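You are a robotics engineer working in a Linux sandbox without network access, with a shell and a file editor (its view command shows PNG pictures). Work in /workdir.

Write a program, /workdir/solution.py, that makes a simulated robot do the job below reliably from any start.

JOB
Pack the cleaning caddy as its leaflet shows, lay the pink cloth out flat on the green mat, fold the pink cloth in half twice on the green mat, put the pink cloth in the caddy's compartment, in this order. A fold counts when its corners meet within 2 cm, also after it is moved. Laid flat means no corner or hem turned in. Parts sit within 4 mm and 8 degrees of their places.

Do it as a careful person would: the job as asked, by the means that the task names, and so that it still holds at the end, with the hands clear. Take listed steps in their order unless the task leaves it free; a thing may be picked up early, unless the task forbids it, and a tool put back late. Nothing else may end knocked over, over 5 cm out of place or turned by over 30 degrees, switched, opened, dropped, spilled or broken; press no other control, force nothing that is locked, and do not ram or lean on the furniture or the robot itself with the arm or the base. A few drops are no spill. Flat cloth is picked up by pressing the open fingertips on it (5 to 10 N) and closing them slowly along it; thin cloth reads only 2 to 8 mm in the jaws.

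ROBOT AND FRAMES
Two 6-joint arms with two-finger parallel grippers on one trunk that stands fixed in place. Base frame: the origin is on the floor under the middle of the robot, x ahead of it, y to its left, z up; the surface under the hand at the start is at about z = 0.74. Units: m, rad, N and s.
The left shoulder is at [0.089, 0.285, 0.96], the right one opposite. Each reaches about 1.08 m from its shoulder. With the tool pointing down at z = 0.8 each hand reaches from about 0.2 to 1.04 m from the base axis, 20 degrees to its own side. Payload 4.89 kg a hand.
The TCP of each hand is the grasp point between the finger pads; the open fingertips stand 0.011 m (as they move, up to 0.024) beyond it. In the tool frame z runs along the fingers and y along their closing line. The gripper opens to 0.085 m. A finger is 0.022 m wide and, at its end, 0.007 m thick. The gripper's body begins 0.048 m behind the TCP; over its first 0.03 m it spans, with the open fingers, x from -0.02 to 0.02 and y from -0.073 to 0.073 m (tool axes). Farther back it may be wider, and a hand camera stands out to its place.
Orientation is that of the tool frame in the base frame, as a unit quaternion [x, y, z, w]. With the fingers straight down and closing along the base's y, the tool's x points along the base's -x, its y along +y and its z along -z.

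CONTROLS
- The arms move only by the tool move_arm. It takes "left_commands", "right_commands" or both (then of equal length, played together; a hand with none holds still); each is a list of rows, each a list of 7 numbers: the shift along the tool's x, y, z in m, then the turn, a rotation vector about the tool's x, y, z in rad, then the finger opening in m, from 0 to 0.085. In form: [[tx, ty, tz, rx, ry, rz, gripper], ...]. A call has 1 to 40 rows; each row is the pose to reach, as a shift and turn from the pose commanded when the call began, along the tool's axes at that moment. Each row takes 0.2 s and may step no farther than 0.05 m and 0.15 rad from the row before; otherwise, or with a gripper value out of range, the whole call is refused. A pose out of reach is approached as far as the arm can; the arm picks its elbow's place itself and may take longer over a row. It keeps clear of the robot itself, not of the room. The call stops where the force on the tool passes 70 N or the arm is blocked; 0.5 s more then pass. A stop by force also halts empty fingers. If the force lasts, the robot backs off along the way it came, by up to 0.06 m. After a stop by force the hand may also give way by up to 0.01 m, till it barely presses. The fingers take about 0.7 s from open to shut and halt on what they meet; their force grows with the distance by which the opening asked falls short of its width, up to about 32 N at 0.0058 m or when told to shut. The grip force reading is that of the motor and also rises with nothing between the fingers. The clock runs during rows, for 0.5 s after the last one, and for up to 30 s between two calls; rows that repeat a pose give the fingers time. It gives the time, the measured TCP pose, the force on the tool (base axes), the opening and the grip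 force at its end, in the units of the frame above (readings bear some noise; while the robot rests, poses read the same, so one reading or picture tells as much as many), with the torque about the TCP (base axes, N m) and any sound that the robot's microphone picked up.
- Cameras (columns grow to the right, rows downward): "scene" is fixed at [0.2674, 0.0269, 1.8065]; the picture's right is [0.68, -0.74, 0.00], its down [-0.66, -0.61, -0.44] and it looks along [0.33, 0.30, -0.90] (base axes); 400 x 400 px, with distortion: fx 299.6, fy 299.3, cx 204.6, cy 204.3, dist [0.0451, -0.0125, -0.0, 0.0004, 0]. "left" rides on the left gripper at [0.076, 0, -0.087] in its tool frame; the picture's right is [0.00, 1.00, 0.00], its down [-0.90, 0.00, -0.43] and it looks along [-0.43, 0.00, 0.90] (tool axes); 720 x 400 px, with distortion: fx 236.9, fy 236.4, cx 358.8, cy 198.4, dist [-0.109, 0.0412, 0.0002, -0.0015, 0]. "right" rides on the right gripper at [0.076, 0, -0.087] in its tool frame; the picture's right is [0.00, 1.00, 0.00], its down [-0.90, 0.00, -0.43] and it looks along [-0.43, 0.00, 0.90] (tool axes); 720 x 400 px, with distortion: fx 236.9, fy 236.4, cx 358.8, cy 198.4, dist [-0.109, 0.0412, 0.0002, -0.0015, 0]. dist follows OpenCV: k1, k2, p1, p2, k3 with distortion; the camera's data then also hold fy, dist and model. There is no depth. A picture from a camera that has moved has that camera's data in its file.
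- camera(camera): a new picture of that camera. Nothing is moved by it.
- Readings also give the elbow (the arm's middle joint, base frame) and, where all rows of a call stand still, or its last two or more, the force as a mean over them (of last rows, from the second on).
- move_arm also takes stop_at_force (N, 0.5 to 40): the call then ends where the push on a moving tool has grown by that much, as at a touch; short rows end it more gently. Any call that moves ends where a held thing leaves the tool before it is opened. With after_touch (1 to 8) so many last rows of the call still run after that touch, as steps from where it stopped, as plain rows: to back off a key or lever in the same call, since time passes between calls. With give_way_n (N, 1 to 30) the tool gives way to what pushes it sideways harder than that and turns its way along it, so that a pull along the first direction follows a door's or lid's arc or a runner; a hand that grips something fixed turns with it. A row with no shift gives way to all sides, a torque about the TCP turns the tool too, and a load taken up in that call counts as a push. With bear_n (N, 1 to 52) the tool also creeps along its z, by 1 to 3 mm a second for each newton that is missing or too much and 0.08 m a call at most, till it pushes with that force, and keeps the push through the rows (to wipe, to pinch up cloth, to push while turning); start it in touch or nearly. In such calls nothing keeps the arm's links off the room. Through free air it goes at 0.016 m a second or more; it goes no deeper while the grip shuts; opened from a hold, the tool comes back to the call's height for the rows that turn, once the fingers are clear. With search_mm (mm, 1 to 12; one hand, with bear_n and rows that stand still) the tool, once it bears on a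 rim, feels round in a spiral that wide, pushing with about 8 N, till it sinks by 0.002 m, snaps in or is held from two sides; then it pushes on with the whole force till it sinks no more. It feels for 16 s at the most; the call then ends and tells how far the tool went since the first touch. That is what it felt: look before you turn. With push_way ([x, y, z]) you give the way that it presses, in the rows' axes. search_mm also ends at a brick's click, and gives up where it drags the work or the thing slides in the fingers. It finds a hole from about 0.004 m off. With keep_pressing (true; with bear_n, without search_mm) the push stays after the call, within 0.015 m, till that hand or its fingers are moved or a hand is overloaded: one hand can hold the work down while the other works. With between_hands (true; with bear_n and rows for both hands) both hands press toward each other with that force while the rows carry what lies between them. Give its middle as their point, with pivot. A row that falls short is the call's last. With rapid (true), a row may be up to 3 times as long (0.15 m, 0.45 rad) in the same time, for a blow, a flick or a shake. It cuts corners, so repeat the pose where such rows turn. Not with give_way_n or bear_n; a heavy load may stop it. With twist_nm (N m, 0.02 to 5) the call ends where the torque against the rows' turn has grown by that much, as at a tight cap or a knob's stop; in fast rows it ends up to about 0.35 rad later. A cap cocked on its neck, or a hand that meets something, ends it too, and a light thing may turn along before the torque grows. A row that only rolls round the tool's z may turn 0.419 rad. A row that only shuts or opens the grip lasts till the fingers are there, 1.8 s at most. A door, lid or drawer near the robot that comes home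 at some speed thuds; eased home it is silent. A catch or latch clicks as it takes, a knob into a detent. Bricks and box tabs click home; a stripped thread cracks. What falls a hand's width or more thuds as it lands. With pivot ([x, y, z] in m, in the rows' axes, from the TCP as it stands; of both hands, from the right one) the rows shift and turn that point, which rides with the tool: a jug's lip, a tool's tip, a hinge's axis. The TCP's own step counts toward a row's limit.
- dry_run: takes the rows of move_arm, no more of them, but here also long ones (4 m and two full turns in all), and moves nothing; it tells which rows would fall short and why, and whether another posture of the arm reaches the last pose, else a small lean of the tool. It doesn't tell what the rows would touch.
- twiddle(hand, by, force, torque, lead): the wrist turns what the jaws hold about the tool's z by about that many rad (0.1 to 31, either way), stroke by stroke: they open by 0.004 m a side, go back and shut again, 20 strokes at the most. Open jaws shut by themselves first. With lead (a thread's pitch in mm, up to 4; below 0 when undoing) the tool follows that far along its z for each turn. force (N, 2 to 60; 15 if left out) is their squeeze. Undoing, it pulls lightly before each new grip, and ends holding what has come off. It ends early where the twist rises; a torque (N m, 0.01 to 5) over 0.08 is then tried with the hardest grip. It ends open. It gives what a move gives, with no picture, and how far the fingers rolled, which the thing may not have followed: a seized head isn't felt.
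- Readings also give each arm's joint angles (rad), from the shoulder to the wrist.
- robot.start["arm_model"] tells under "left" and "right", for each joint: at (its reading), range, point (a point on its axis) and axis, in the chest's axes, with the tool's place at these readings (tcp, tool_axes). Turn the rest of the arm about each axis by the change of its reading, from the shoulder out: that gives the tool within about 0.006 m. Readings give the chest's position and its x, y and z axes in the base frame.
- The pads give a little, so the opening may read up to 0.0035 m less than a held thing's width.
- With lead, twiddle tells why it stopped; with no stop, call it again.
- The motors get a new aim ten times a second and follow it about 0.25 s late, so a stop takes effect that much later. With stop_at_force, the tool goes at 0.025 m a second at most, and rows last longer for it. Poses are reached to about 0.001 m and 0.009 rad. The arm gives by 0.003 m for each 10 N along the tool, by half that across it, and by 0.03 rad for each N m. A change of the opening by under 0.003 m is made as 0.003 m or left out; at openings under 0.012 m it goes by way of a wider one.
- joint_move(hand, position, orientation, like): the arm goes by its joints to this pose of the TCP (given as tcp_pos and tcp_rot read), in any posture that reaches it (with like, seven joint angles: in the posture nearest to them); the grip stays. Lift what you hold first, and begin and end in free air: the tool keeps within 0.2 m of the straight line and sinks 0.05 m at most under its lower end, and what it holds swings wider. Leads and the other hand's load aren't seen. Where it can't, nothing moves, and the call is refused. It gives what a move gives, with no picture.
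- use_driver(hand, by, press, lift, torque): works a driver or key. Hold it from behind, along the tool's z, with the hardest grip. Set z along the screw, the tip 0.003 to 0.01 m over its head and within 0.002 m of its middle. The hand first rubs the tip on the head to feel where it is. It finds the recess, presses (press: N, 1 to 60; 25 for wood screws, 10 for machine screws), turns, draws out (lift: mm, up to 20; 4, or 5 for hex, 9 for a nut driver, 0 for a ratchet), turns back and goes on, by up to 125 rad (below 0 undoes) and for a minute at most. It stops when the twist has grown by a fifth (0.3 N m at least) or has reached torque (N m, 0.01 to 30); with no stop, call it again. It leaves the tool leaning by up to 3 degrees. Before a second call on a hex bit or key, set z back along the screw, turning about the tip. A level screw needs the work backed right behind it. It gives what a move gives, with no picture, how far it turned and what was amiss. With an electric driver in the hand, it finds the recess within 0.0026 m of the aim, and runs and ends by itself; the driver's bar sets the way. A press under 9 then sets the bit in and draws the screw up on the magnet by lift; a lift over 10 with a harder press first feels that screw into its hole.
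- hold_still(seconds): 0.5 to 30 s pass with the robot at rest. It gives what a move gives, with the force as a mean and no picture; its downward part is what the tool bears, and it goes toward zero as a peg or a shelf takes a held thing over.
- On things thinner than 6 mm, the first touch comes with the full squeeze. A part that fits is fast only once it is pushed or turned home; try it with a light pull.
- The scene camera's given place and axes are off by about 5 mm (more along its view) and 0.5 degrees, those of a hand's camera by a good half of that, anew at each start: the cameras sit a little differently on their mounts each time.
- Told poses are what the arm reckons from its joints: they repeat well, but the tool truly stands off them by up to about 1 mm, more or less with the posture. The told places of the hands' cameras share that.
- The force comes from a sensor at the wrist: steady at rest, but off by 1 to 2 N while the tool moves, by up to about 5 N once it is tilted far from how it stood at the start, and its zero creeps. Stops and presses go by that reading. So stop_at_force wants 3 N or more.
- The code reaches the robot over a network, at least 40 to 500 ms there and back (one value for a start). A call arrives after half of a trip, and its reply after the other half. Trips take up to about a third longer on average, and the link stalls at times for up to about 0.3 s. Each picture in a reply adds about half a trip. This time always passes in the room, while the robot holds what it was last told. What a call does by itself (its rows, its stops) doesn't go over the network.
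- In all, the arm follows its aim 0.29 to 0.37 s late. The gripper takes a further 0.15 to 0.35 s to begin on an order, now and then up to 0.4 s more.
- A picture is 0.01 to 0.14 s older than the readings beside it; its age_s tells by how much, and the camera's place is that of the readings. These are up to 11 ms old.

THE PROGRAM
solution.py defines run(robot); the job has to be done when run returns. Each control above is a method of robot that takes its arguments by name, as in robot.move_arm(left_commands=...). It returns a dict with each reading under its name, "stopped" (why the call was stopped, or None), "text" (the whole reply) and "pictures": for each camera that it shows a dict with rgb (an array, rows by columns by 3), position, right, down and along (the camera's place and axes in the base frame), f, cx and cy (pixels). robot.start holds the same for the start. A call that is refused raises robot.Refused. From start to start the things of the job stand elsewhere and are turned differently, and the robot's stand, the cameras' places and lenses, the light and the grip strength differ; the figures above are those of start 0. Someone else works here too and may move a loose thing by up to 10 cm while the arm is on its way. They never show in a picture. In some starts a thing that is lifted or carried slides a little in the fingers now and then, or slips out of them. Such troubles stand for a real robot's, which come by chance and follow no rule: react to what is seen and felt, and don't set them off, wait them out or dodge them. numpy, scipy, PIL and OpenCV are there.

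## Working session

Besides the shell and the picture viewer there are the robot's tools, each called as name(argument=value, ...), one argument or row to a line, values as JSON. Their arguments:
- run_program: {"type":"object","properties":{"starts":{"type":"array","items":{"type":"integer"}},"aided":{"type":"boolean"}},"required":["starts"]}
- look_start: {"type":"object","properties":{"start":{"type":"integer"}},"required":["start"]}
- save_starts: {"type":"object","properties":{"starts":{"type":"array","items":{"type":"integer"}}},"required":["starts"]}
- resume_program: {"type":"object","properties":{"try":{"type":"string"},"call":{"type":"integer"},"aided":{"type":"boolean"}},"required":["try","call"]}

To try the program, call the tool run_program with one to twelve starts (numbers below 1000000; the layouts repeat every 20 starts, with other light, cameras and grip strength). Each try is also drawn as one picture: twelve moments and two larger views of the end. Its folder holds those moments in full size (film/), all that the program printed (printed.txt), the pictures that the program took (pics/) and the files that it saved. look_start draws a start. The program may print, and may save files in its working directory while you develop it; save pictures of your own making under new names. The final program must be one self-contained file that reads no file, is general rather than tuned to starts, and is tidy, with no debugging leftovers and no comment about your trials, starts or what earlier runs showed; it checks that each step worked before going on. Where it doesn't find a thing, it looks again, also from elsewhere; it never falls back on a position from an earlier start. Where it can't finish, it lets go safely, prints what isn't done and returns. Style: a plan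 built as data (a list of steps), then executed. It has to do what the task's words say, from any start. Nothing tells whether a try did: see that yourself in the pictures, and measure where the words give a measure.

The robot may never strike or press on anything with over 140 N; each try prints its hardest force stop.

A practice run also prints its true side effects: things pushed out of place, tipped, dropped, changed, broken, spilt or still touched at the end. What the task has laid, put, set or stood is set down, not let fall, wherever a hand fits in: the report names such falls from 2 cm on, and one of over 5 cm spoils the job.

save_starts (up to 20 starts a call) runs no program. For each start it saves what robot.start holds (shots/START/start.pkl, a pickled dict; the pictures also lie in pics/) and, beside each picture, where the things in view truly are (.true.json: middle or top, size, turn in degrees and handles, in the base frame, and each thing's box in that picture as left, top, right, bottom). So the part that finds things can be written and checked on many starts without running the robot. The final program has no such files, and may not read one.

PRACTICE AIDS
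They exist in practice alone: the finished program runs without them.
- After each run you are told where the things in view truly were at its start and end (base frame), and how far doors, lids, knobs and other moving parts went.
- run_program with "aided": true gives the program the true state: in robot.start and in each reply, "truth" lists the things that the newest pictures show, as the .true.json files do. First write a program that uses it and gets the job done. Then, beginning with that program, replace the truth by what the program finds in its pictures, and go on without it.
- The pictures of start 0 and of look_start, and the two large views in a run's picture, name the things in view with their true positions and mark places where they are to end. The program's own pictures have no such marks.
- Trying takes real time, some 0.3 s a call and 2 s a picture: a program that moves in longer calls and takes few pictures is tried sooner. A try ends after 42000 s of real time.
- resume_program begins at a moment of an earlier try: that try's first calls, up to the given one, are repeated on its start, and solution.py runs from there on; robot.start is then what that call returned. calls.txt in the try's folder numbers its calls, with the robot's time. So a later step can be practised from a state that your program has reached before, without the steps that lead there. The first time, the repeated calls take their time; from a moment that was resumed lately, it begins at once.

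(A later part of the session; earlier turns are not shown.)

View /workdir/my/a.png

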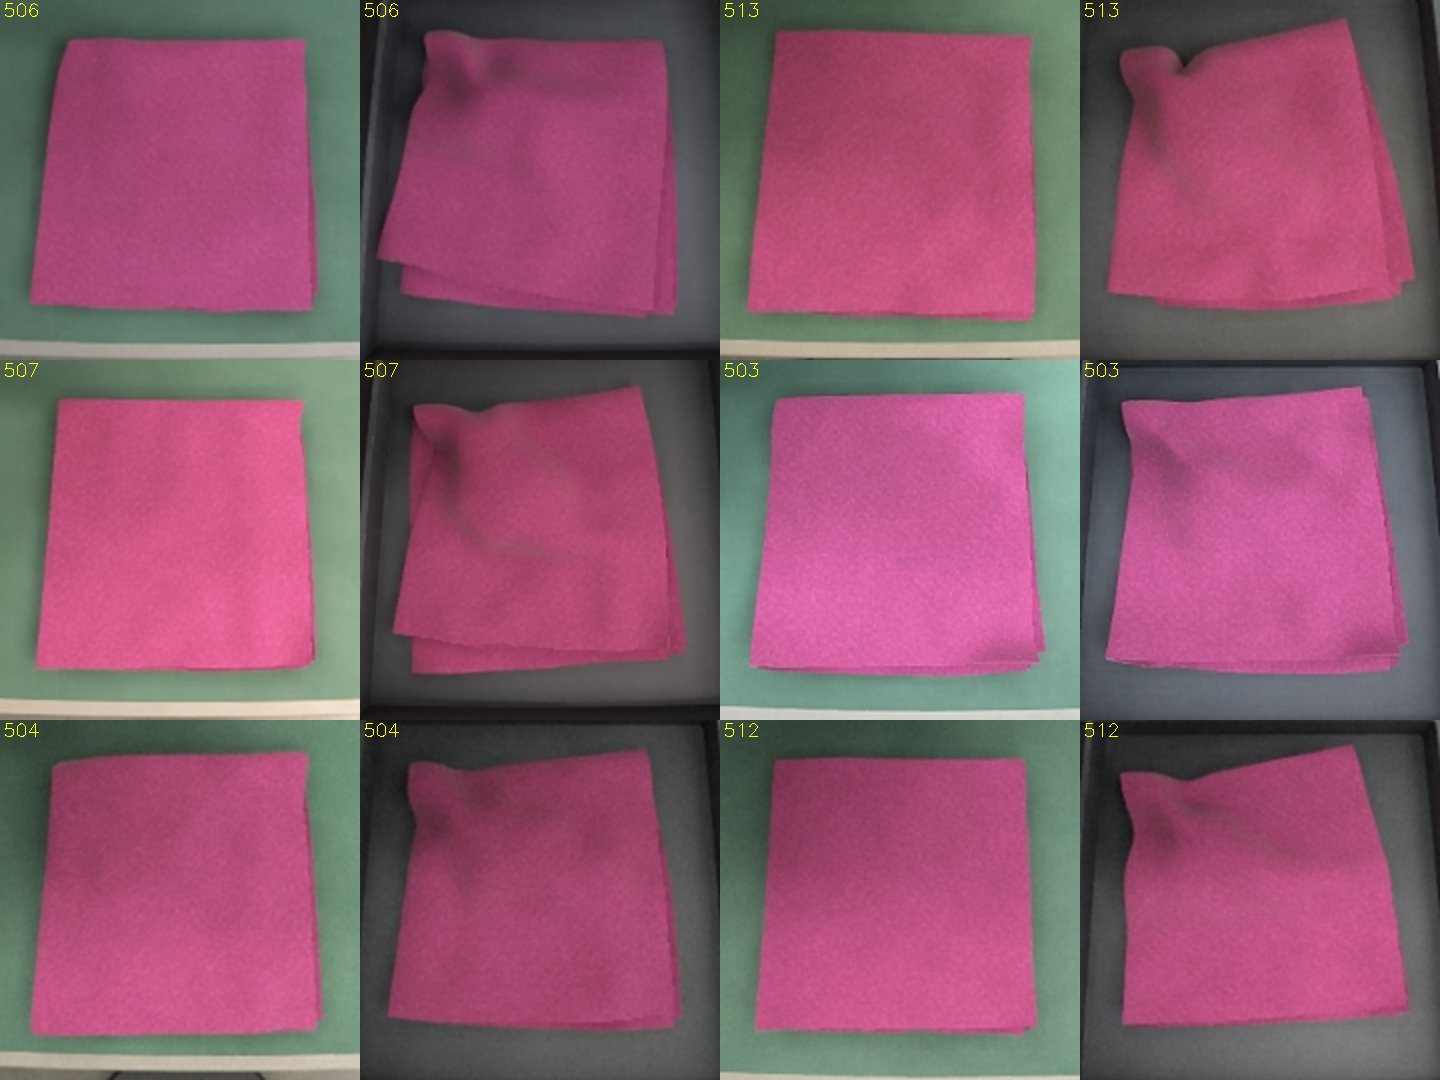

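```bash
cd /workdir; ls; ls dev; wc -l dev/*.py | tail -50
```

```text
__pycache__
dev
my
pics
runs
shots
solution.py
start0
a_core.py
b_room.py
base.py
brief.sh
c_sight.py
camlib.py
d_items.py
e1.py
e2.py
e3.py
e4.py
e5.py
e_common.py
ed.py
f2.sh
f_bench.py
films.py
g_pack.py
h_outline.py
head.txt
i_cloth.py
i_cloth_v1.py
i_cloth_v2.py
j_fold.py
k_plan.py
landings.py
lint.py
mk.sh
mont.py
notes.py
off.py
r1.py
r10.py
r11.py
r12.py
r13.py
r2.py
r2b.py
r4.py
r5.py
r6.py
r7.py
r8.py
r9.py
short.sh
snaps.py
strip.py
sum.py
t1.py
t10.py
t11.py
t12.py
t13.py
t14.py
t15.py
t16.py
t17.py
t18.py
t19.py
t2.py
t20.py
t21.py
t22.py
t23.py
t24.py
t25.py
t26.py
t27.py
t28.py
t29.py
t3.py
t30.py
t31.py
t32.py
t33.py
t34.py
t35.py
t36.py
t4.py
t5.py
t6.py
t7.py
t8.py
t9.py
truth.py
v10
v3
v4
v5
v6
v7
v8
v9
vec.py
w.sh
z_debug.py
zoom.py
zs.py
     7 dev/r5.py
    23 dev/r6.py
     8 dev/r7.py
    19 dev/r8.py
     7 dev/r9.py
     9 dev/snaps.py
    15 dev/strip.py
    14 dev/sum.py
    11 dev/t1.py
    40 dev/t10.py
    28 dev/t11.py
    22 dev/t12.py
    13 dev/t13.py
    12 dev/t14.py
    30 dev/t15.py
    20 dev/t16.py
    15 dev/t17.py
    38 dev/t18.py
    14 dev/t19.py
    15 dev/t2.py
    22 dev/t20.py
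    18 dev/t21.py
    17 dev/t22.py
    24 dev/t23.py
    18 dev/t24.py
    21 dev/t25.py
    13 dev/t26.py
    31 dev/t27.py
    11 dev/t28.py
    10 dev/t29.py
    17 dev/t3.py
    46 dev/t30.py
    17 dev/t31.py
    12 dev/t32.py
    13 dev/t33.py
    19 dev/t34.py
     9 dev/t35.py
    14 dev/t36.py
    17 dev/t4.py
    25 dev/t5.py
    12 dev/t6.py
    17 dev/t7.py
    38 dev/t8.py
    29 dev/t9.py
     7 dev/truth.py
    20 dev/vec.py
   109 dev/z_debug.py
    18 dev/zoom.py
    14 dev/zs.py
  4077 total
```

```bash
cd /workdir; cat dev/j_fold.py dev/k_plan.py
```

```text
# ---------------------------------------------------------------- folding and stowing

def framed(outline, toward):
    """The fitted corners, so ordered that the last two lie toward this direction, and how far the outline strays."""
    corners, stray = outline.frame()
    first = np.argmin((corners + np.roll(corners, -1, 0)) @ toward)
    return np.roll(corners, -first, 0), stray


def see_folded(bench, near, floor=MAT_Z, allowed=0.012):
    """Looks at the cloth from close by and checks that it has the shape that its folds so far should give it."""
    outline = bench.cloth = see_cloth(bench, near, 0.28, floor + 0.004 * bench.folds, -np.pi / 2 if bench.folds == 1 else 0.0)
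    corners, stray = framed(outline, heading(0))
    sides = np.linalg.norm(corners - np.roll(corners, -1, 0), axis=1)
    log('   folded? sides', sides.round(4), 'stray %.4f' % stray)
    if max(stray, np.abs(sides - 1.01 * CLOTH / np.array([2, bench.folds] * 2)).max()) > allowed:
        raise Rumpled('the fold is not neat')


def plan_drape(bench, end):
    """How both hands can pinch a middle line of the cloth, lift it and lay it down leftward, with the fold at `end`."""
    rig, plans, way = bench.rig, [], heading(np.pi / 2)
    stations = (0.2, 0.17, 0), (0.18, 0.132, 0), (0.12, 0.095, 0), (0.04, 0.017, 0.5), (0, 0.014, 0.5)
    corners, _ = framed(bench.cloth, heading(0))
    edges = (corners + np.roll(corners, -1, 0)) / 2
    for (left, right), flips in itertools.product((edges[[3, 1]], edges[[2, 0]]), itertools.product((0, np.pi), repeat=2)):
        across, middle, half = unit(left - right), (left + right) / 2, np.linalg.norm(left - right) / 2 - 0.018
        spots = {hand: Spot(middle + half * SIDE[hand] * across, SIDE[hand] * across, flip, 0.04) for hand, flip in zip(HANDS, flips)}
        swing, ways = -angle_of(across), {}
        if not all(wrist_allows(hand, spot.yaw, spot.yaw + swing) for hand, spot in spots.items()):
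            continue
        for hand, spot in spots.items():
            ways[hand] = [tip_pose(rig, hand, at(middle + share * (end - stations[0][0] * way - middle)
                                                 + half * SIDE[hand] * heading((share - 1) * swing), MAT_Z + 0.17),
                                   down(spot.yaw + share * swing)) for share in np.linspace(0, 1, 2 + int(abs(swing) / 0.28))[:-1]]
            ways[hand] += laying_way(rig, hand, end + [half * SIDE[hand], 0], way, down(spot.yaw + swing), stations)
        gap = leeway(bench, {hand: approach + ways[hand] for hand, approach in pinch_ways(bench, spots).items()})
        if gap > -0.01:
            plans.append((min(gap, 0.005) - 0.001 * (abs(swing) + sum(abs(spot.yaw) for spot in spots.values())), spots, ways))
    log('   drapes', [(round(float(plan[0]), 4), len(plan[2]['left'])) for plan in plans])
    if not plans:
        raise Rumpled('the middle of the cloth is out of reach')
    return max(plans, key=lambda plan: plan[0])[1:]


def fold_once(bench):
    """Lifts the cloth by its middle line, so that its halves hang together, and lays them down with the fold on the left."""
    rig, zone = bench.rig, bench.zone
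    end = np.array([zone.front + 0.16, np.clip(0.08, zone.right + 0.2, zone.left - 0.12)])
    spots, ways = plan_drape(bench, end)
    bench.folds = 1
    pinch(bench, spots)
    show(bench, 'pinched')
    carry(rig, {hand: ways[hand][:-4] for hand in HANDS}, step=0.03, rest=4)
    show(bench, 'hang')
    carry(rig, {hand: ways[hand][-4:] for hand in HANDS}, step=0.025, rest=1)
    show(bench, 'laid')
    let_go(rig, HANDS, 0.025)
    see_folded(bench, end - [0, 0.065])


def fold_again(bench):
    """Lifts the strip by its middle and draws the hanging halves up over the bench's front edge, which combs them together.

    On the open side the fingers lean onto the ledge of the lower ply, which would otherwise stay lying.
    """
    rig, way, ways = bench.rig, heading(0), {}
    corners, _ = framed(bench.cloth, way)
    closed, opened = (corners[0] + corners[3]) / 2, (corners[1] + corners[2]) / 2
    across = unit(closed - opened)
    spots = {'left': Spot(closed - 0.014 * across, across, np.pi, 0.045), 'right': Spot(opened + 0.015 * across, -across, np.pi, 0.045, 0.25)}
    half, middle = np.linalg.norm(spots['left'].xy - spots['right'].xy) / 2 - 0.001, (spots['left'].xy + spots['right'].xy) / 2
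    end, square = np.array([bench.zone.front + 0.15, middle[1]]), Rot.from_euler('z', np.pi / 2 - angle_of(across))
    stations = (0.2, 0.17, 0), (0.2, 0.07, 0.7), (0.1, 0.035, 0.7), (0, 0.016, 0.7)
    for hand, spot in spots.items():
        ways[hand] = [tip_pose(rig, hand, at(middle + [0, SIDE[hand] * half], MAT_Z + 0.17), square * spot.turn)]
        ways[hand] += laying_way(rig, hand, end + [0, SIDE[hand] * half], way, square * spot.turn, stations)
    approach = pinch_ways(bench, spots)
    gap = leeway(bench, {hand: approach[hand] + ways[hand] for hand in HANDS}, transit=False)
    log('   drapes', gap)
    if gap < -0.01:
        raise Rumpled('the middle of the strip is out of reach')
    bench.folds = 2
    part_hands(bench, {hand: approach[hand][:1] for hand in HANDS})
    pinch(bench, spots, 12)
    show(bench, 'pinched')
    carry(rig, {hand: ways[hand][:1] for hand in HANDS}, step=0.025)
    show(bench, 'lifted')
    carry(rig, {hand: ways[hand][1:3] for hand in HANDS}, step=0.03, rest=2)
    show(bench, 'hang')
    carry(rig, {hand: ways[hand][3:] for hand in HANDS}, step=0.025, rest=1)
    show(bench, 'laid')
    let_go(rig, HANDS, 0.025)
    see_folded(bench, end - 0.06 * way)


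def stow(bench):
    """Pinches the folded cloth by its closed corner and draws it over the rim into the compartment, corner to corner."""
    rig = bench.rig
    bench.find_caddy()
    see_folded(bench, bench.cloth.middle)
    caddy, corners = bench.caddy, bench.cloth.corners()
    corner = corners[np.argmax(corners @ heading(np.pi / 4))]
    out = unit(corner - bench.cloth.middle)
    spot = Spot(corner - 0.02 * out, out, 0, 0.05)
    middle, way = caddy.place(Caddy.COMPARTMENT), heading(caddy.yaw + np.pi / 4)
    gate = caddy.place(Caddy.COMPARTMENT + [-0.065, -0.075])
    stations = ((spot.xy + 0.015 * unit(gate - spot.xy), 0.055, spot.yaw), (gate, 0.06, (angle_of(gate - spot.xy) + spot.yaw) / 2),
                (middle + 0.02 * way, 0.045, angle_of(way)), (middle + 0.085 * way - 0.008 * heading(caddy.yaw), 0.018, angle_of(way)))
    pinch(bench, {'left': spot})
    show(bench, 'pinched')
    for xy, rise, yaw in stations:
        carry(rig, {'left': [tip_pose(rig, 'left', at(xy, MAT_Z + rise), down(yaw))]}, step=0.015)
        show(bench, 'drawn')
    let_go(rig, ['left'], 0.03)
    see_folded(bench, middle, Caddy.FLOOR_Z, 0.025)
    log('   in caddy', np.abs(caddy.own(bench.cloth.line) - Caddy.COMPARTMENT).max(0), bench.cloth.middle - middle)
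    if np.abs(caddy.own(bench.cloth.line) - Caddy.COMPARTMENT).max() > Caddy.COMPARTMENT_HALF + 0.003:
        raise Rumpled('the cloth is not inside the compartment')


# ---------------------------------------------------------------- the job

# `again` names the step to go back to after a failure; `tries` is how often the step may fail.
Step = namedtuple('Step', 'name routine arguments again tries')
LAY_FLAT = 'lay the cloth out flat'
PLAN = [
    Step('find the mat, the caddy and the items', survey, (), None, 3),
    *[Step('pack the ' + item.name, pack, (item,), None, 4) for item in ITEMS],
    Step('find room for the cloth', find_zone, (), None, 2),
    Step(LAY_FLAT, lay_flat, (), None, 3),
    Step('fold the cloth in half', fold_once, (), LAY_FLAT, 4),
    Step('fold the cloth in half again', fold_again, (), LAY_FLAT, 4),
    Step('put the cloth in the compartment', stow, (), LAY_FLAT, 4),
]


def free_hands(bench):
    """Sets down what the hands still hold and takes them clear."""
    rig = bench.rig
    if bench.zone:
        bench.let_go_at = lay_down(bench)
    elif bench.room:
        if rig.grip['left'] < rig.width('left') - 0.002:
            rig.go('left', at(rig.position('left'), MAT_Z + 0.03), step=0.005, stop_at_force=5)
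        rig.fingers(['left'], [min(rig.width('left') + 0.012, OPEN)])
        rig.follow({'left': [raised(rig, 'left', 0.95)]})


def execute(bench, plan):
    """Works through the plan. Returns the steps that are not done."""
    names, failures, index = [step.name for step in plan], dict.fromkeys(plan, 0), 0
    while index < len(plan):
        step = plan[index]
        log('==', step.name)
        try:
            step.routine(bench, *step.arguments)
            index += 1
        except (Trouble, bench.rig.robot.Refused) as trouble:
            print('Could not %s: %s.' % (step.name, trouble))
            log('TROUBLE', trouble)
            free_hands(bench)
            failures[step] += 1
            index = names.index(step.again or step.name)
            if failures[step] == step.tries:
                break
    return plan[index:]


def run(robot):
    bench = Bench(Rig(robot))
    left = execute(bench, PLAN)
    if bench.zone:
        bench.rig.follow({hand: [raised(bench.rig, hand), aside(bench, hand)] for hand in HANDS})
    print('Not done: %s.' % '; '.join(step.name for step in left) if left else 'Done.')
```

```bash
cd /workdir; cat dev/i_cloth.py
```

```text
# ---------------------------------------------------------------- handling the cloth

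Spot = namedtuple('Spot', 'xy out flip opening lean', defaults=[0.0])
Spot.yaw = property(lambda spot: wrap(angle_of(spot.out) + spot.flip))
Spot.turn = property(lambda spot: Rot.from_rotvec(spot.lean * np.cross(UP, at(spot.out, 0))) * down(spot.yaw))
Release = namedtuple('Release', 'xy belief')

# The last stations of a laying: the hand comes down backward, so that the held tip lands outward.
LANDING = ((-0.016, 0.024, 0),) * 2 + ((0, 0.005, 0),)

# Then the fingers, bearing on the cloth, open its ridge and take up the slack: their opening, and how far they have drawn.
SMOOTHING = [(0, 0)] * 3 + [(opening, 0) for opening in np.arange(0.012, 0.045, 0.004)] + [(0.044, drawn) for drawn in (0, 0.008, 0.016, 0.024, 0.024)]

# How often the cloth is looked at and worked on before the step counts as failed.
ROUNDS = 16


class Zone:
    """The free part of the mat, in which the cloth is worked."""

    def __init__(self, front, back, right, left):
        self.front, self.back, self.right, self.left = front, back, right, left
        self.middle = np.array([front + 0.18, (right + left) / 2])


def tip_pose(rig, hand, tip, turn, opening=0.0):
    """The way point that has the fingertips at `tip`, with the tool leaned outward as far as the reach needs."""
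    out = unit(at(tip[:2] - rig.arms[hand].points[0, :2], 0))
    turns = Rot.from_rotvec(np.arange(0, 0.9, 0.06)[:, None] * np.cross(out, UP)) * turn
    positions = tip - turns.apply(UP) * tip_reach(opening)
    best = int(np.argmax(rig.arms[hand].solve(positions + 0.008 * out, turns)[1]))
    return positions[best], turns[best], opening


def tip_of(rig, hand):
    return rig.position(hand) + rig.turn(hand).apply(UP) * tip_reach(rig.width(hand))


def leeway(bench, ways, out_of_reach=-1.0, transit=True):
    """The least gap, to the room or between the arms, along these ways and, with `transit`, on the way to them."""
    rig = bench.rig
    count = len(next(iter(ways.values())))
    ways = {hand: ways.get(hand, [(rig.position(hand), None, None)] * count) for hand in HANDS}
    first = 1 if transit else len(rig.trace({hand: way[:1] for hand, way in ways.items()}, step=0.04, spin=0.2)['left']) - 1
    balls, gaps = [], []
    for hand, way in rig.trace(ways, step=0.04, spin=0.2).items():
        centres, radii, reached = body_balls(rig, hand, np.array([p for p, _, _ in way[first:]]),
                                             Rot.concatenate([r for _, r, _ in way[first:]]), 0.04)
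        balls.append((centres, radii + 0.024 * (np.arange(-len(radii), 0) == WRIST_BALL)))
        gaps.append(min(bench.room.clearance(centres, radii).min() + 0.008, np.inf if reached.all() else out_of_reach))
    (left, left_radii), (right, right_radii) = balls
    return min(*gaps, (np.linalg.norm(left[:, :, None] - right[:, None], axis=-1) - left_radii[:, None] - right_radii).min())


def wrist_allows(hand, *yaws):
    return all(-2.9 < SIDE[hand] * yaw < 2.45 for yaw in yaws)


def aside(bench, hand):
    """Where a hand waits, out of the other's way and view."""
    zone = bench.zone
    return at((min(zone.front - 0.04, 0.42), zone.left + 0.22 if hand == 'left' else zone.right - 0.1), 1.06), down(), OPEN


def raised(rig, hand, z=0.9):
    """The way point over the hand: away from the other hand if that is near, and drawn in as far as the reach needs."""
    apart = at(rig.position(hand) - rig.position(OTHER[hand]), 0)
    above = at(rig.position(hand), max(rig.position(hand)[2], z)) + unit(apart) * max(0.11 - np.linalg.norm(apart) / 2, 0)
    places = above + np.arange(0, 0.1, 0.02)[:, None] * unit(at(rig.arms[hand].points[0] - above, 0))
    return places[np.argmax(rig.arms[hand].solve(places, rig.turn(hand))[1])], None, None


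def part_hands(bench, ways):
    """Raises both hands and leads them along these ways: at once, one after the other, or by way of their waiting places."""
    rig = bench.rig
    up = {hand: raised(rig, hand, 0.87) for hand in HANDS}
    detours = [dict(left=[], right=[])] + [{first: ways[first][:1], OTHER[first]: [up[OTHER[first]]]} for first in HANDS]
    detours += [{first: [aside(bench, first)] * 2, second: [up[second], aside(bench, second)]} for first, second in OTHER.items()]
    options = []
    for detour in detours:
        option = {hand: [up[hand]] + detour[hand] + ways[hand] for hand in HANDS}
        options.append((leeway(bench, option, 0.0) - 0.001 * len(options), option))
        if options[-1][0] > 0.002:
            break
    log('   part', [round(float(o[0]), 3) for o in options])
    stopped = rig.follow(max(options, key=lambda option: option[0])[1])
    if stopped:
        raise Trouble(stopped)


def see_cloth(bench, above=None, height=0.3, z=MAT_Z + 0.003, yaw=0.0):
    """The cloth's whole outline: from straight `above` a point if one is given, else from over the zone."""
    rig, zone = bench.rig, bench.zone
    eyes = [] if above is None else [(above, height, down(yaw, -0.15))]
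    eyes += [(zone.middle + shift, 0.46, down()) for shift in ((-0.07, 0), (0.05, 0), (-0.15, 0), (-0.07, 0.22), (-0.07, -0.15))]
    for xy, rise, turn in eyes:
        tcp = at(xy, MAT_Z + rise) - turn.apply(CAMERA)
        part_hands(bench, {'left': [tip_pose(rig, 'left', tcp + turn.apply(UP) * tip_reach(OPEN), turn, OPEN)], 'right': [aside(bench, 'right')]})
        bench.view = bench.look()
        outline = spot_cloth(bench.view, z)
        record(bench, outline)
        if outline and outline.whole:
            return outline
    raise Trouble('the cloth is not to be seen whole')


def find_zone(bench):
    """Measures the free stretch of mat beside the caddy."""
    front, left = bench.corner[0], bench.caddy.place(Caddy.HALF * [[-1, -1], [1, -1]])[:, 1].min()
    back = min(bench.room.boards_x, front + 0.41)
    bench.zone = Zone(front, back, left - 0.46, left)
    see_cloth(bench)
    bench.zone = Zone(front, back, np.clip(free_width(bench.view, front, left), left - 0.5, left - 0.36), left)
    log('zone', vars(bench.zone))


def pinch_ways(bench, spots):
    """Way points down to just over the cloth; a hand that has no spot goes aside."""
    ways = {hand: [aside(bench, hand)] * 3 for hand in HANDS}
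    for hand, spot in spots.items():
        ways[hand] = [(at(spot.xy - [back, 0], MAT_Z + rise + 0.011 * spot.lean) - spot.turn.apply(UP) * tip_reach(spot.opening), spot.turn, spot.opening)
                      for back, rise in ((0.03, 0.1), (0, 0.04), (0, 0.007))]
    return ways


def holding(rig, hands=HANDS, least=0.0012):
    return [hand for hand in hands if rig.grip[hand] == 0 and least < rig.width(hand) < 0.016]


def let_go(rig, hands, opening=0.04):
    rig.fingers(hands, [opening])
    rig.follow({hand: [(rig.position(hand) - 0.07 * rig.turn(hand).apply(UP), None, None)] for hand in hands})


def lift_off(rig, hands):
    rig.follow({hand: [(rig.position(hand) + rise * UP, None, None) for rise in (0.002, 0.005, 0.025)] for hand in hands})


def pinch(bench, spots, force=7, least=0.00215):
    """Pinches the cloth up at these spots; a hand that gets no firm hold tries again a little farther in."""
    rig, empty = bench.rig, dict(spots)
    bench.spots = spots
    stopped = rig.follow(pinch_ways(bench, spots))
    for attempt in range(4):
        if stopped:
            break
        rig.send({hand: [[0, 0, 0, 0, 0, 0, opening] for opening in [spot.opening] * 2 + list(np.linspace(spot.opening, 0.012, 4)) + [0, 0]]
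                  for hand, spot in empty.items()}, bear_n=force)
        note_pinch(bench, empty, attempt)
        empty = {hand: spot._replace(xy=spot.xy - 0.004 * spot.out, opening=spot.opening + 0.005)
                 for hand, spot in empty.items() if not holding(rig, [hand], least)}
        if not empty:
            return
        rig.fingers(list(empty), [0.015])
        rig.follow({hand: [(rig.position(hand) + 0.025 * UP, None, None)] for hand in empty})
        stopped = rig.follow({hand: pinch_ways(bench, empty)[hand][1:] for hand in empty}, rest=2)
    let_go(rig, list(spots))
    raise Trouble('the fingers have missed the cloth')


def carry(rig, ways, **options):
    """Moves the hands that hold the cloth, and checks that they still hold it."""
    stopped = rig.follow(ways, **options)
    if len(holding(rig, ways)) < len(ways):
        raise Trouble('the cloth has slipped from the fingers')
    if stopped and 'stop_at_force' not in options:
        raise Trouble(stopped)


def laying_way(rig, hand, end, way, turn, stations):
    """Way points along `way` to `end`; each station tells how far back and how high the fingertips are, and how the tool leans."""
    axis = np.cross(UP, at(way, 0))
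    return [tip_pose(rig, hand, at(end - back * way, MAT_Z + rise), Rot.from_rotvec(lean * axis) * turn)
            for back, rise, lean in stations]


def dragging(length, run):
    """Stations that sweep the lower end of a cloth, hanging `length` low, back along the mat and draw the rest out after it."""
    return (run, length + 0.025, 0), (run - 0.1, length - 0.035, 0), *LANDING


def trail(bench, hand):
    """Lets the cloth hang from the hand that holds it and trails it out across the zone. Returns where it was let go."""
    rig, zone, plans = bench.rig, bench.zone, []
    ends = np.array([[zone.front + 0.07, zone.left], [zone.back - 0.05, zone.right + 0.08]])
    here, yaw_now = tip_of(rig, hand), yaw_of(rig.turn(hand))
    for start, end in (ends, ends[::-1]):
        yaw = wrap(angle_of(end - start) + bench.spots[hand].flip)
        way = [tip_pose(rig, hand, at(here + share * (at(zone.middle, 0) - here), max(here[2], MAT_Z + rise)),
                        down(yaw_now + share * (yaw - yaw_now))) for share, rise in ((0, 0.05), (0.9, 0.37))]
        way += laying_way(rig, hand, end, unit(end - start), down(yaw), dragging(0.375, np.linalg.norm(end - start)))
        gap = leeway(bench, {hand: way, OTHER[hand]: [aside(bench, OTHER[hand])] * len(way)})
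        plans.append((min(gap, 0.005) + wrist_allows(hand, yaw) - 0.001 * abs(yaw - yaw_now), way, end))
    _, way, end = max(plans, key=lambda plan: plan[0])
    log('   lanes', [round(p[0], 4) for p in plans])
    carry(rig, {hand: way[:3]}, step=0.04, rest=5)
    note_hang(bench, [hand])
    carry(rig, {hand: way[3:]}, step=0.03)
    show(bench, 'laid')
    let_go(rig, [hand])
    return {hand: end}


def lay_down(bench):
    """Frees the hands after a mishap; what one still holds of the cloth is trailed out. Returns where that was let go."""
    rig = bench.rig
    kept = holding(rig)[:1]
    free = [hand for hand in HANDS if hand not in kept]
    rig.fingers(free, [0.04])
    rig.follow({hand: [raised(rig, hand), aside(bench, hand)] for hand in free})
    try:
        return trail(bench, *kept) if kept else {}
    except Trouble:
        let_go(rig, kept)
        return {}


# ---------------------------------------------------------------- laying the cloth flat

def spot_at(tip, flip, toward):
    """Where and how to pinch the cloth at a tip of its outline.

    A square corner is pinched so that the ridge runs along the weave, beside the hem that leads more nearly `toward` a point.
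    """
    if not np.radians(68) < tip.angle < np.radians(112):
        return Spot(tip.xy - np.interp(np.degrees(tip.angle), [50, 140], [0.026, 0.02]) * tip.out, tip.out, flip, 0.04)
    side = np.copysign(1, cross2(toward - tip.xy, tip.out))
    hem = angle_of(-tip.out) + side * tip.angle / 2
    along = 0.018 + max(0.035 / np.tan(tip.angle), -0.003)
    return Spot(tip.xy + along * heading(hem) + 0.028 * heading(hem - side * np.pi / 2), -heading(hem), flip, 0.04)


def plan_pick(bench, tip):
    """The spot at which one hand can best pinch the cloth by this tip, or None."""
    plans = []
    for hand, flip in itertools.product(HANDS, (0, np.pi)):
        spots = {hand: spot_at(tip, flip, bench.zone.middle)}
        if wrist_allows(hand, spots[hand].yaw):
            gap = leeway(bench, pinch_ways(bench, spots))
            if gap > 0:
                plans.append((min(gap, 0.01) - 0.002 * abs(spots[hand].yaw), spots))
    return max(plans, key=lambda plan: plan[0])[1:] if plans else None


def pick_and_trail(bench, spots):
    pinch(bench, spots)
    return trail(bench, *spots)


def plan_spread(bench, outline, first, second, turn_over):
    """How both hands can lift the cloth by these two tips and turn it to face the robot, or None."""
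    rig, zone, plans = bench.rig, bench.zone, []
    for tips in (dict(zip(HANDS, pair)) for pair in ((first, second), (second, first))):
        places = {hand: spot_at(tips[hand], 0, tips[OTHER[hand]].xy).xy for hand in HANDS}
        chord, middle = places['left'] - places['right'], (places['left'] + places['right']) / 2
        swing, span = wrap(np.pi / 2 - angle_of(chord)), max(np.linalg.norm(chord) - 0.03, 0.17)
        face = np.sign(cross2(chord, outline.middle - middle))
        way = -face if turn_over else face
        if abs(swing) > 2.0:
            continue
        for flips in itertools.product((0, np.pi), repeat=2):
            spots = {hand: spot_at(tips[hand], flip, tips[OTHER[hand]].xy) for hand, flip in zip(HANDS, flips)}
            yaws = {hand: spots[hand].yaw + swing + wrap(SIDE[hand] * (2 - face) * np.pi / 4 - angle_of(tips[hand].out) - swing)
                    for hand in HANDS}
            if not all(wrist_allows(hand, spots[hand].yaw, yaws[hand]) for hand in HANDS):
                continue
            ways, lift = pinch_ways(bench, spots), {hand: [] for hand in HANDS}
            for hand, (share, rise) in itertools.product(HANDS, ((0, 0.05), (0.25, 0.15), (0.6, 0.26), (1, 0.33))):
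                xy = (middle + share * (zone.middle - [0.03 * way, 0] - middle)
                      + SIDE[hand] * heading(angle_of(chord) + share * swing) * (span + (0.02 if not share else 0)) / 2)
                lift[hand].append(tip_pose(rig, hand, at(xy, MAT_Z + rise), down(spots[hand].yaw + share * (yaws[hand] - spots[hand].yaw))))
            gap = leeway(bench, {hand: ways[hand] + lift[hand] for hand in HANDS})
            if gap > 0:
                effort = abs(swing) - 2 * face + 0.5 * sum(abs(spots[hand].yaw) + abs(yaws[hand]) for hand in HANDS)
                plans.append((min(gap, 0.01) - 0.002 * effort, spots, lift, yaws, way))
    return max(plans, key=lambda plan: plan[0])[1:] if plans else None


def spread(bench, spots, lift, yaws, way):
    """Holds the cloth up taut between both hands and draws it out on the mat. Returns where it was let go.

    Going forward it is drawn up over the bench's front edge, which turns out whatever is tucked under.
    """
    rig, zone = bench.rig, bench.zone
    pinch(bench, spots)
    carry(rig, lift, step=0.04)
    carry(rig, {hand: [(np.array([x, zone.middle[1] + SIDE[hand] * 0.185, z]), None, None)]
                for hand in HANDS for x, _, z in [rig.position(hand)]}, step=0.0025, stop_at_force=4)
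    span = np.linalg.norm(tip_of(rig, 'left') - tip_of(rig, 'right'))
    log('   span %.3f way %d' % (span, way))
    if span > 0.35:
        raise Trouble('the hands hold opposite corners')
    if way > 0:
        end, stations = zone.front + 0.245, ((0.315, 0.27, 0), (0.315, 0.11, 0), (0.21, 0.06, 0), *LANDING)
    else:
        end = zone.front + 0.09
        stations = dragging(np.interp(span, [0.27, 0.3], [0.25, 0.235]), zone.back + 0.04 - end)
    ends, ahead = {hand: np.array([end, zone.middle[1] + SIDE[hand] * (span / 2 - 0.003)]) for hand in HANDS}, np.array([way, 0])
    lay = {hand: laying_way(rig, hand, ends[hand], ahead, down(yaws[hand]), stations) for hand in HANDS}
    log('   lay leeway %.4f' % leeway(bench, lay))
    carry(rig, {hand: lay[hand][:1] for hand in HANDS}, step=0.025, rest=5)
    note_hang(bench, spots)
    carry(rig, {hand: lay[hand][1:] for hand in HANDS}, step=0.03)
    show(bench, 'laid')
    rig.follow({hand: [tip_pose(rig, hand, at(ends[hand] + (opening / 2 + drawn) * ahead, MAT_Z + 0.005), down(yaws[hand]), opening)
                       for opening, drawn in SMOOTHING] for hand in HANDS}, bear_n=4)
    lift_off(rig, HANDS)
    return {hand: xy + 0.05 * ahead for hand, xy in ends.items()}


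def plan_shove(bench, outline):
    """How one hand can press on the middle of a cloth that lies off the middle of the zone, or None."""
    if np.linalg.norm(outline.middle - bench.zone.middle) > 0.06:
        return plan_pick(bench, Tip(outline.middle + [0.01, 0], heading(0), np.pi))
    return None


def shove(bench, spots):
    """Slides the cloth to the middle of the zone under the fingertips."""
    rig, (hand,) = bench.rig, spots
    ways = pinch_ways(bench, spots)
    rig.follow({each: way[:2] for each, way in ways.items()})
    rig.go(hand, ways[hand][2][0] - 0.006 * UP, step=0.005, stop_at_force=3)
    rig.go(hand, at(bench.zone.middle - [0.03, 0], rig.position(hand)[2]), step=0.02, bear_n=5)
    let_go(rig, [hand])
    return {}


def short_lines(outline):
    """The lines of the weave, along the hems and midway between them, that fall short: their ends and what they lack."""
    frame, _ = outline.frame()
    lines = []
    for a, b, c, d in (frame, np.roll(frame, 1, 0)):
        ends = [np.array([outline.nearest(a + share * (d - a)), outline.nearest(b + share * (c - b))]) for share in (0.5, 0.11, 0.89)]
        lacks = [CLOTH - np.linalg.norm(first - second) for first, second in ends]
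        lines += [line for line, least in zip(zip(ends, lacks), [0.004] + [max(lacks[0], 0) + 0.004] * 2) if line[1] > least]
    return lines


def cut_corners(outline):
    """The corners that are turned in: where the outline ends there, the direction out and the depth that is missing."""
    frame, _ = outline.frame()
    outs = [unit(corner - outline.middle) for corner in frame]
    depths = [((corner - outline.line) @ out).min() for corner, out in zip(frame, outs)]
    log('   corner depths', (1000 * np.array(depths)).round(1))
    return [(corner - depth * out, out, depth) for corner, out, depth in zip(frame, outs, depths) if depth > 0.006]


def stroke(bench, ends, lack):
    """Draws the rucks out of a line of the cloth, under the fingers of both hands; the tools lean apart if they need room."""
    rig, out, plans = bench.rig, unit(ends[0] - ends[1]), []
    for lean, yaw, sides in itertools.product((0.0, 0.35), (0.0, 1.57), ((1, -1), (-1, 1))):
        ways, drawn = {}, {}
        for hand, side in zip(HANDS, sides):
            turn = Rot.from_euler('x', -SIDE[hand] * lean) * down(-SIDE[hand] * yaw)
            poses = [tip_pose(rig, hand, at(ends.mean(0) + side * out * length / 2, MAT_Z + rise), turn, 0.016) for length, rise in
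                     [(CLOTH - lack - 0.075, rise) for rise in (0.09, 0.04, 0.009 + 0.02 * lean)] + [(CLOTH - 0.061, 0.009 + 0.02 * lean)]]
            ways[hand], drawn[hand] = poses[:3], poses[2:3] * 4 + poses[3:] * 2
        gap = min(leeway(bench, {hand: ways[hand] + drawn[hand] for hand in HANDS}, transit=False), 0.012)
        plans.append((gap - 0.004 * lean - 0.001 * abs(yaw - 1.57 * abs(out[0])), ways, drawn))
    gap, ways, drawn = max(plans, key=lambda plan: plan[0])
    log('   stroke lack %.3f gap %.3f' % (lack, gap), ends.round(3).tolist())
    if gap > 0:
        part_hands(bench, ways)
        rig.follow(drawn, step=0.008, bear_n=4)
        lift_off(rig, HANDS)
        show(bench, 'stroked')


def brush(bench, edge, out, depth):
    """Turns out what lies turned in on top at this edge: one finger pins the cloth while the other sweeps outward."""
    rig, pin, plans = bench.rig, edge - out * (depth + 0.028), []
    openings = np.arange(0.012, min(1.7 * depth + 0.045, 0.08), 0.005)
    for hand, side in itertools.product(HANDS, (1, -1)):
        yaw = wrap(angle_of(out) + side * np.pi / 2)
        turn = Rot.from_rotvec(-0.02 * np.cross(UP, at(out, 0))) * down(yaw)
        way = [(at(pin + out * opening / 2, MAT_Z + rise) - turn.apply(UP) * tip_reach(opening), turn, opening)
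               for rise, opening in [(0.1, openings[0]), (0.04, openings[0])] + [(0.009, opening) for opening in openings]]
        if wrist_allows(hand, yaw):
            gap = leeway(bench, {hand: way, OTHER[hand]: [aside(bench, OTHER[hand])] * len(way)}, transit=False)
            plans.append((min(gap, 0.005) - 0.001 * abs(yaw), hand, way))
    gap, hand, way = max(plans, key=lambda plan: plan[0])
    log('   brush depth %.3f gap %.3f' % (depth, gap), edge.round(3), out.round(2))
    if gap > -0.005:
        part_hands(bench, {hand: way[:3], OTHER[hand]: [aside(bench, OTHER[hand])] * 3})
        rig.follow({hand: way[2:3] * 2 + [pose for pose in way[2:] + way[-1:] for _ in range(2)]}, bear_n=5)
        show(bench, 'worked')
        lift_off(rig, [hand])


def touch_up(bench, outline, touches, stubborn):
    """Works on a cloth that is nearly flat without lifting it. Tells whether there was such work.

    Short lines are stroked. Corners that stay turned in are brushed: small ones at once, large ones if they are `stubborn`.
    """
    lines, corners = short_lines(outline), cut_corners(outline)
    large = any(depth > 0.016 for _, _, depth in corners)
    if lines and not large and touches[-1:] != [stroke] and touches.count(stroke) < 2:
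        routine, jobs = stroke, lines
    elif corners and (stubborn or not large) and brush not in touches:
        routine, jobs = brush, corners
    elif lines and touches == [stroke] and outline.area > 0.9 * CLOTH ** 2:
        routine, jobs = stroke, lines
    else:
        return False
    log('   MOVE', routine.__name__, len(jobs))
    touches.append(routine)
    for job in jobs:
        try:
            routine(bench, *job)
        except Trouble as trouble:
            log('TROUBLE', trouble)
            lay_down(bench)
    return True


def shortfalls(corners):
    """For each corner, by how much its distances to the other three fall short of the flat cloth's."""
    return sum(np.maximum(full - np.linalg.norm(corners - np.roll(corners, k, 0), axis=1), 0) for k, full in ((1, CLOTH), (2, DIAGONAL), (3, CLOTH)))


def flatness(outline):
    """By how much the outline misses that of the flat cloth, at its worst."""
    frame, stray = outline.frame()
    sides = np.linalg.norm(frame - np.roll(frame, 1, 0), axis=1)
    log('   flat? sides', sides.round(3), 'stray %.3f area %.3f' % (stray, outline.area / CLOTH ** 2), shortfalls(outline.corners()).round(3))
    return max(1.25 * stray, np.abs(sides - CLOTH).max(), CLOTH - outline.area / CLOTH)


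def corner_beliefs(outline, tips, releases):
    """How surely each tip is one of the cloth's own corners: by its shape, and by how the cloth last hung."""
    places, angles = np.array([tip.xy for tip in tips]), np.degrees([tip.angle for tip in tips])
    beliefs = np.interp(np.linalg.norm(places - outline.middle, axis=1), [0.08, 0.17], [0.4, 0.75])
    if outline.area > 0.78 * CLOTH ** 2:
        corners = outline.corners()
        lacks = shortfalls(corners)
        distances = np.linalg.norm(places[:, None] - corners, axis=-1)
        beliefs = np.interp(lacks - lacks.min(), [0, 0.08], [0.95, 0.45])[distances.argmin(1)] * np.where(distances.min(1) < 0.025, 1, 0.2)
        for release in releases:
            beliefs[np.linalg.norm(places - release.xy, axis=1) < 0.06] *= 0.6 + 0.4 * release.belief
    elif releases:
        offsets, single = places - releases[0].xy, len(releases) == 1
        drops = np.linalg.norm(offsets, axis=1) if single else np.abs(cross2(unit(releases[1].xy - releases[0].xy), offsets))
        beliefs += np.interp(drops.max() - drops, [0.025, 0.06], [1, 0]) * np.interp(drops, [0.17, 0.24], [0, 1]) * (0.95 - beliefs)
        for release in releases:
            near = np.linalg.norm(places - release.xy, axis=1) < 0.05
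            beliefs[near] = np.interp(drops.max(), [0.3, 0.345], [0.2, 0.9]) if single else 0.3 + 0.45 * release.belief
    return beliefs * np.interp(angles, [55, 80, 96, 106, 125, 150], [0.85, 1, 1, 0.5, 0.15, 0])


def spread_worth(outline, first, second, belief, other_belief):
    """The chance of a gain from lifting the cloth by a believed corner and a second point of the outline."""
    chord, share = second.xy - first.xy, outline.area / CLOTH ** 2
    span = np.linalg.norm(chord)
    longest = outline.line[np.argmax(np.linalg.norm(outline.line - first.xy, axis=1))] - first.xy
    diagonal = unit(longest) if np.linalg.norm(longest) > 0.34 else -first.out
    slant, other_slant = np.degrees(np.arccos(np.clip([unit(chord) @ diagonal, unit(chord) @ second.out], -1, 1)))
    neighbour = (other_belief * np.interp(span, [0.245, 0.278, 0.305, 0.32], [0, 1, 1, 0]) * np.interp(share, [0.45, 0.62], [0.4, 1])
                 * np.interp([slant, other_slant], [15, 33, 57, 75], [0, 1, 1, 0]).prod())
    flank = (np.interp(span, [0.18, 0.25, 0.325, 0.35], [0, 0.55, 0.55, 0]) * np.interp(slant, [5, 16, 35, 55, 70], [0, 0.8, 1, 1, 0])
             * np.interp(np.degrees(second.angle), [140, 175], [1, 0.9]) * np.interp(np.linalg.norm(longest), [0.3, 0.345], [0.4, 1])
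             * np.interp(share, [0.6, 0.75], [1, 0.6]) * np.interp(np.linalg.norm(longest - chord), [0.05, 0.09], [0, 1]))
    if 0.42 < share < 0.55 and slant > 40 and np.linalg.norm(longest) > 0.38:
        return 0.0
    backward = abs(angle_of(first.xy + chord / 2 - outline.middle)) > 1.95
    return belief * max(neighbour, flank) * (0.6 if backward and share > 0.78 else 1)


def next_move(bench, outline, releases, afresh, turn_over):
    """The most promising move that the arms can make: its routine, its plan and the belief in each hand's tip."""
    tips = outline.tips()
    beliefs = corner_beliefs(outline, tips, releases)
    anchor = releases[0].xy if len(releases) == 1 else outline.middle
    remoteness = np.array([np.linalg.norm(tip.xy - anchor) for tip in tips])
    choices = [(0.17 + 0.1 * beliefs[i] - 0.4 * (remoteness.max() - remoteness[i]) - 0.01 * tip.angle, (i,)) for i, tip in enumerate(tips)]
    if not afresh:
        choices += [(spread_worth(outline, tips[i], tips[j], beliefs[i], beliefs[j]), (i, j))
                    for i, j in itertools.permutations(range(len(tips)), 2)]
    for rank, (worth, taken) in enumerate(sorted(choices, reverse=True)):
        chosen = [tips[i] for i in taken]
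        plan = plan_pick(bench, *chosen) if len(taken) == 1 else plan_spread(bench, outline, *chosen, turn_over)
        if plan:
            note_choice(bench, tips, beliefs, taken, worth)
            held = {hand: beliefs[min(taken, key=lambda i: np.linalg.norm(tips[i].xy - spot.xy))] for hand, spot in plan[0].items()}
            return (pick_and_trail if len(taken) == 1 else spread), plan, held
        log('   no way for', taken, round(worth, 2))
        plan = plan_shove(bench, outline) if rank == (6 if outline.area > 0.78 * CLOTH ** 2 else 0) else None
        if plan:
            return shove, plan, {}
    raise Trouble('no part of the cloth is within reach')


def lay_flat(bench):
    """Lifts and lays the cloth till it lies flat: what hangs lowest is a corner, and two neighbouring corners open it.

    A corner that neither hanging nor brushing opens is caught underneath; the cloth is then turned over to bring it on top.
    """
    releases, touches, stubborn, turned = [Release(xy, 0.5) for xy in bench.let_go_at.values()], [], False, False
    idle, best = (4, CLOTH ** 2) if bench.folds and not releases else (0, 0.0)
    bench.folds, bench.let_go_at = 0, {}
    for _ in range(ROUNDS):
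        outline = bench.cloth = see_cloth(bench)
        nearly = outline.area > 0.76 * CLOTH ** 2 and outline.frame()[1] < 0.05
        if nearly and outline.area > 0.93 * CLOTH ** 2:
            outline = bench.cloth = see_cloth(bench, outline.middle + [0.015, 0], 0.34)
        if flatness(outline) < 0.007 + 0.0015 * len(touches):
            return
        if nearly and touch_up(bench, outline, touches, stubborn):
            continue
        stubborn = nearly and bool(cut_corners(outline))
        turned = stubborn and brush in touches and not turned
        idle = 0 if outline.area > best + 0.004 else idle + 1
        best = max(best, outline.area)
        routine, plan, held = next_move(bench, outline, releases, idle >= (2 if best < 0.7 * CLOTH ** 2 else 6), turned)
        log('   MOVE', routine.__name__ + ' OVER' * bool(turned))
        try:
            places = routine(bench, *plan)
        except Trouble as trouble:
            log('TROUBLE', trouble)
            places = lay_down(bench)
        releases, touches = [Release(xy, 0 if turned else held.get(hand, 0.5)) for hand, xy in places.items()], []
        if len(places) < 2:
            best = 0.0
    raise Trouble('the cloth does not come to lie flat')
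```

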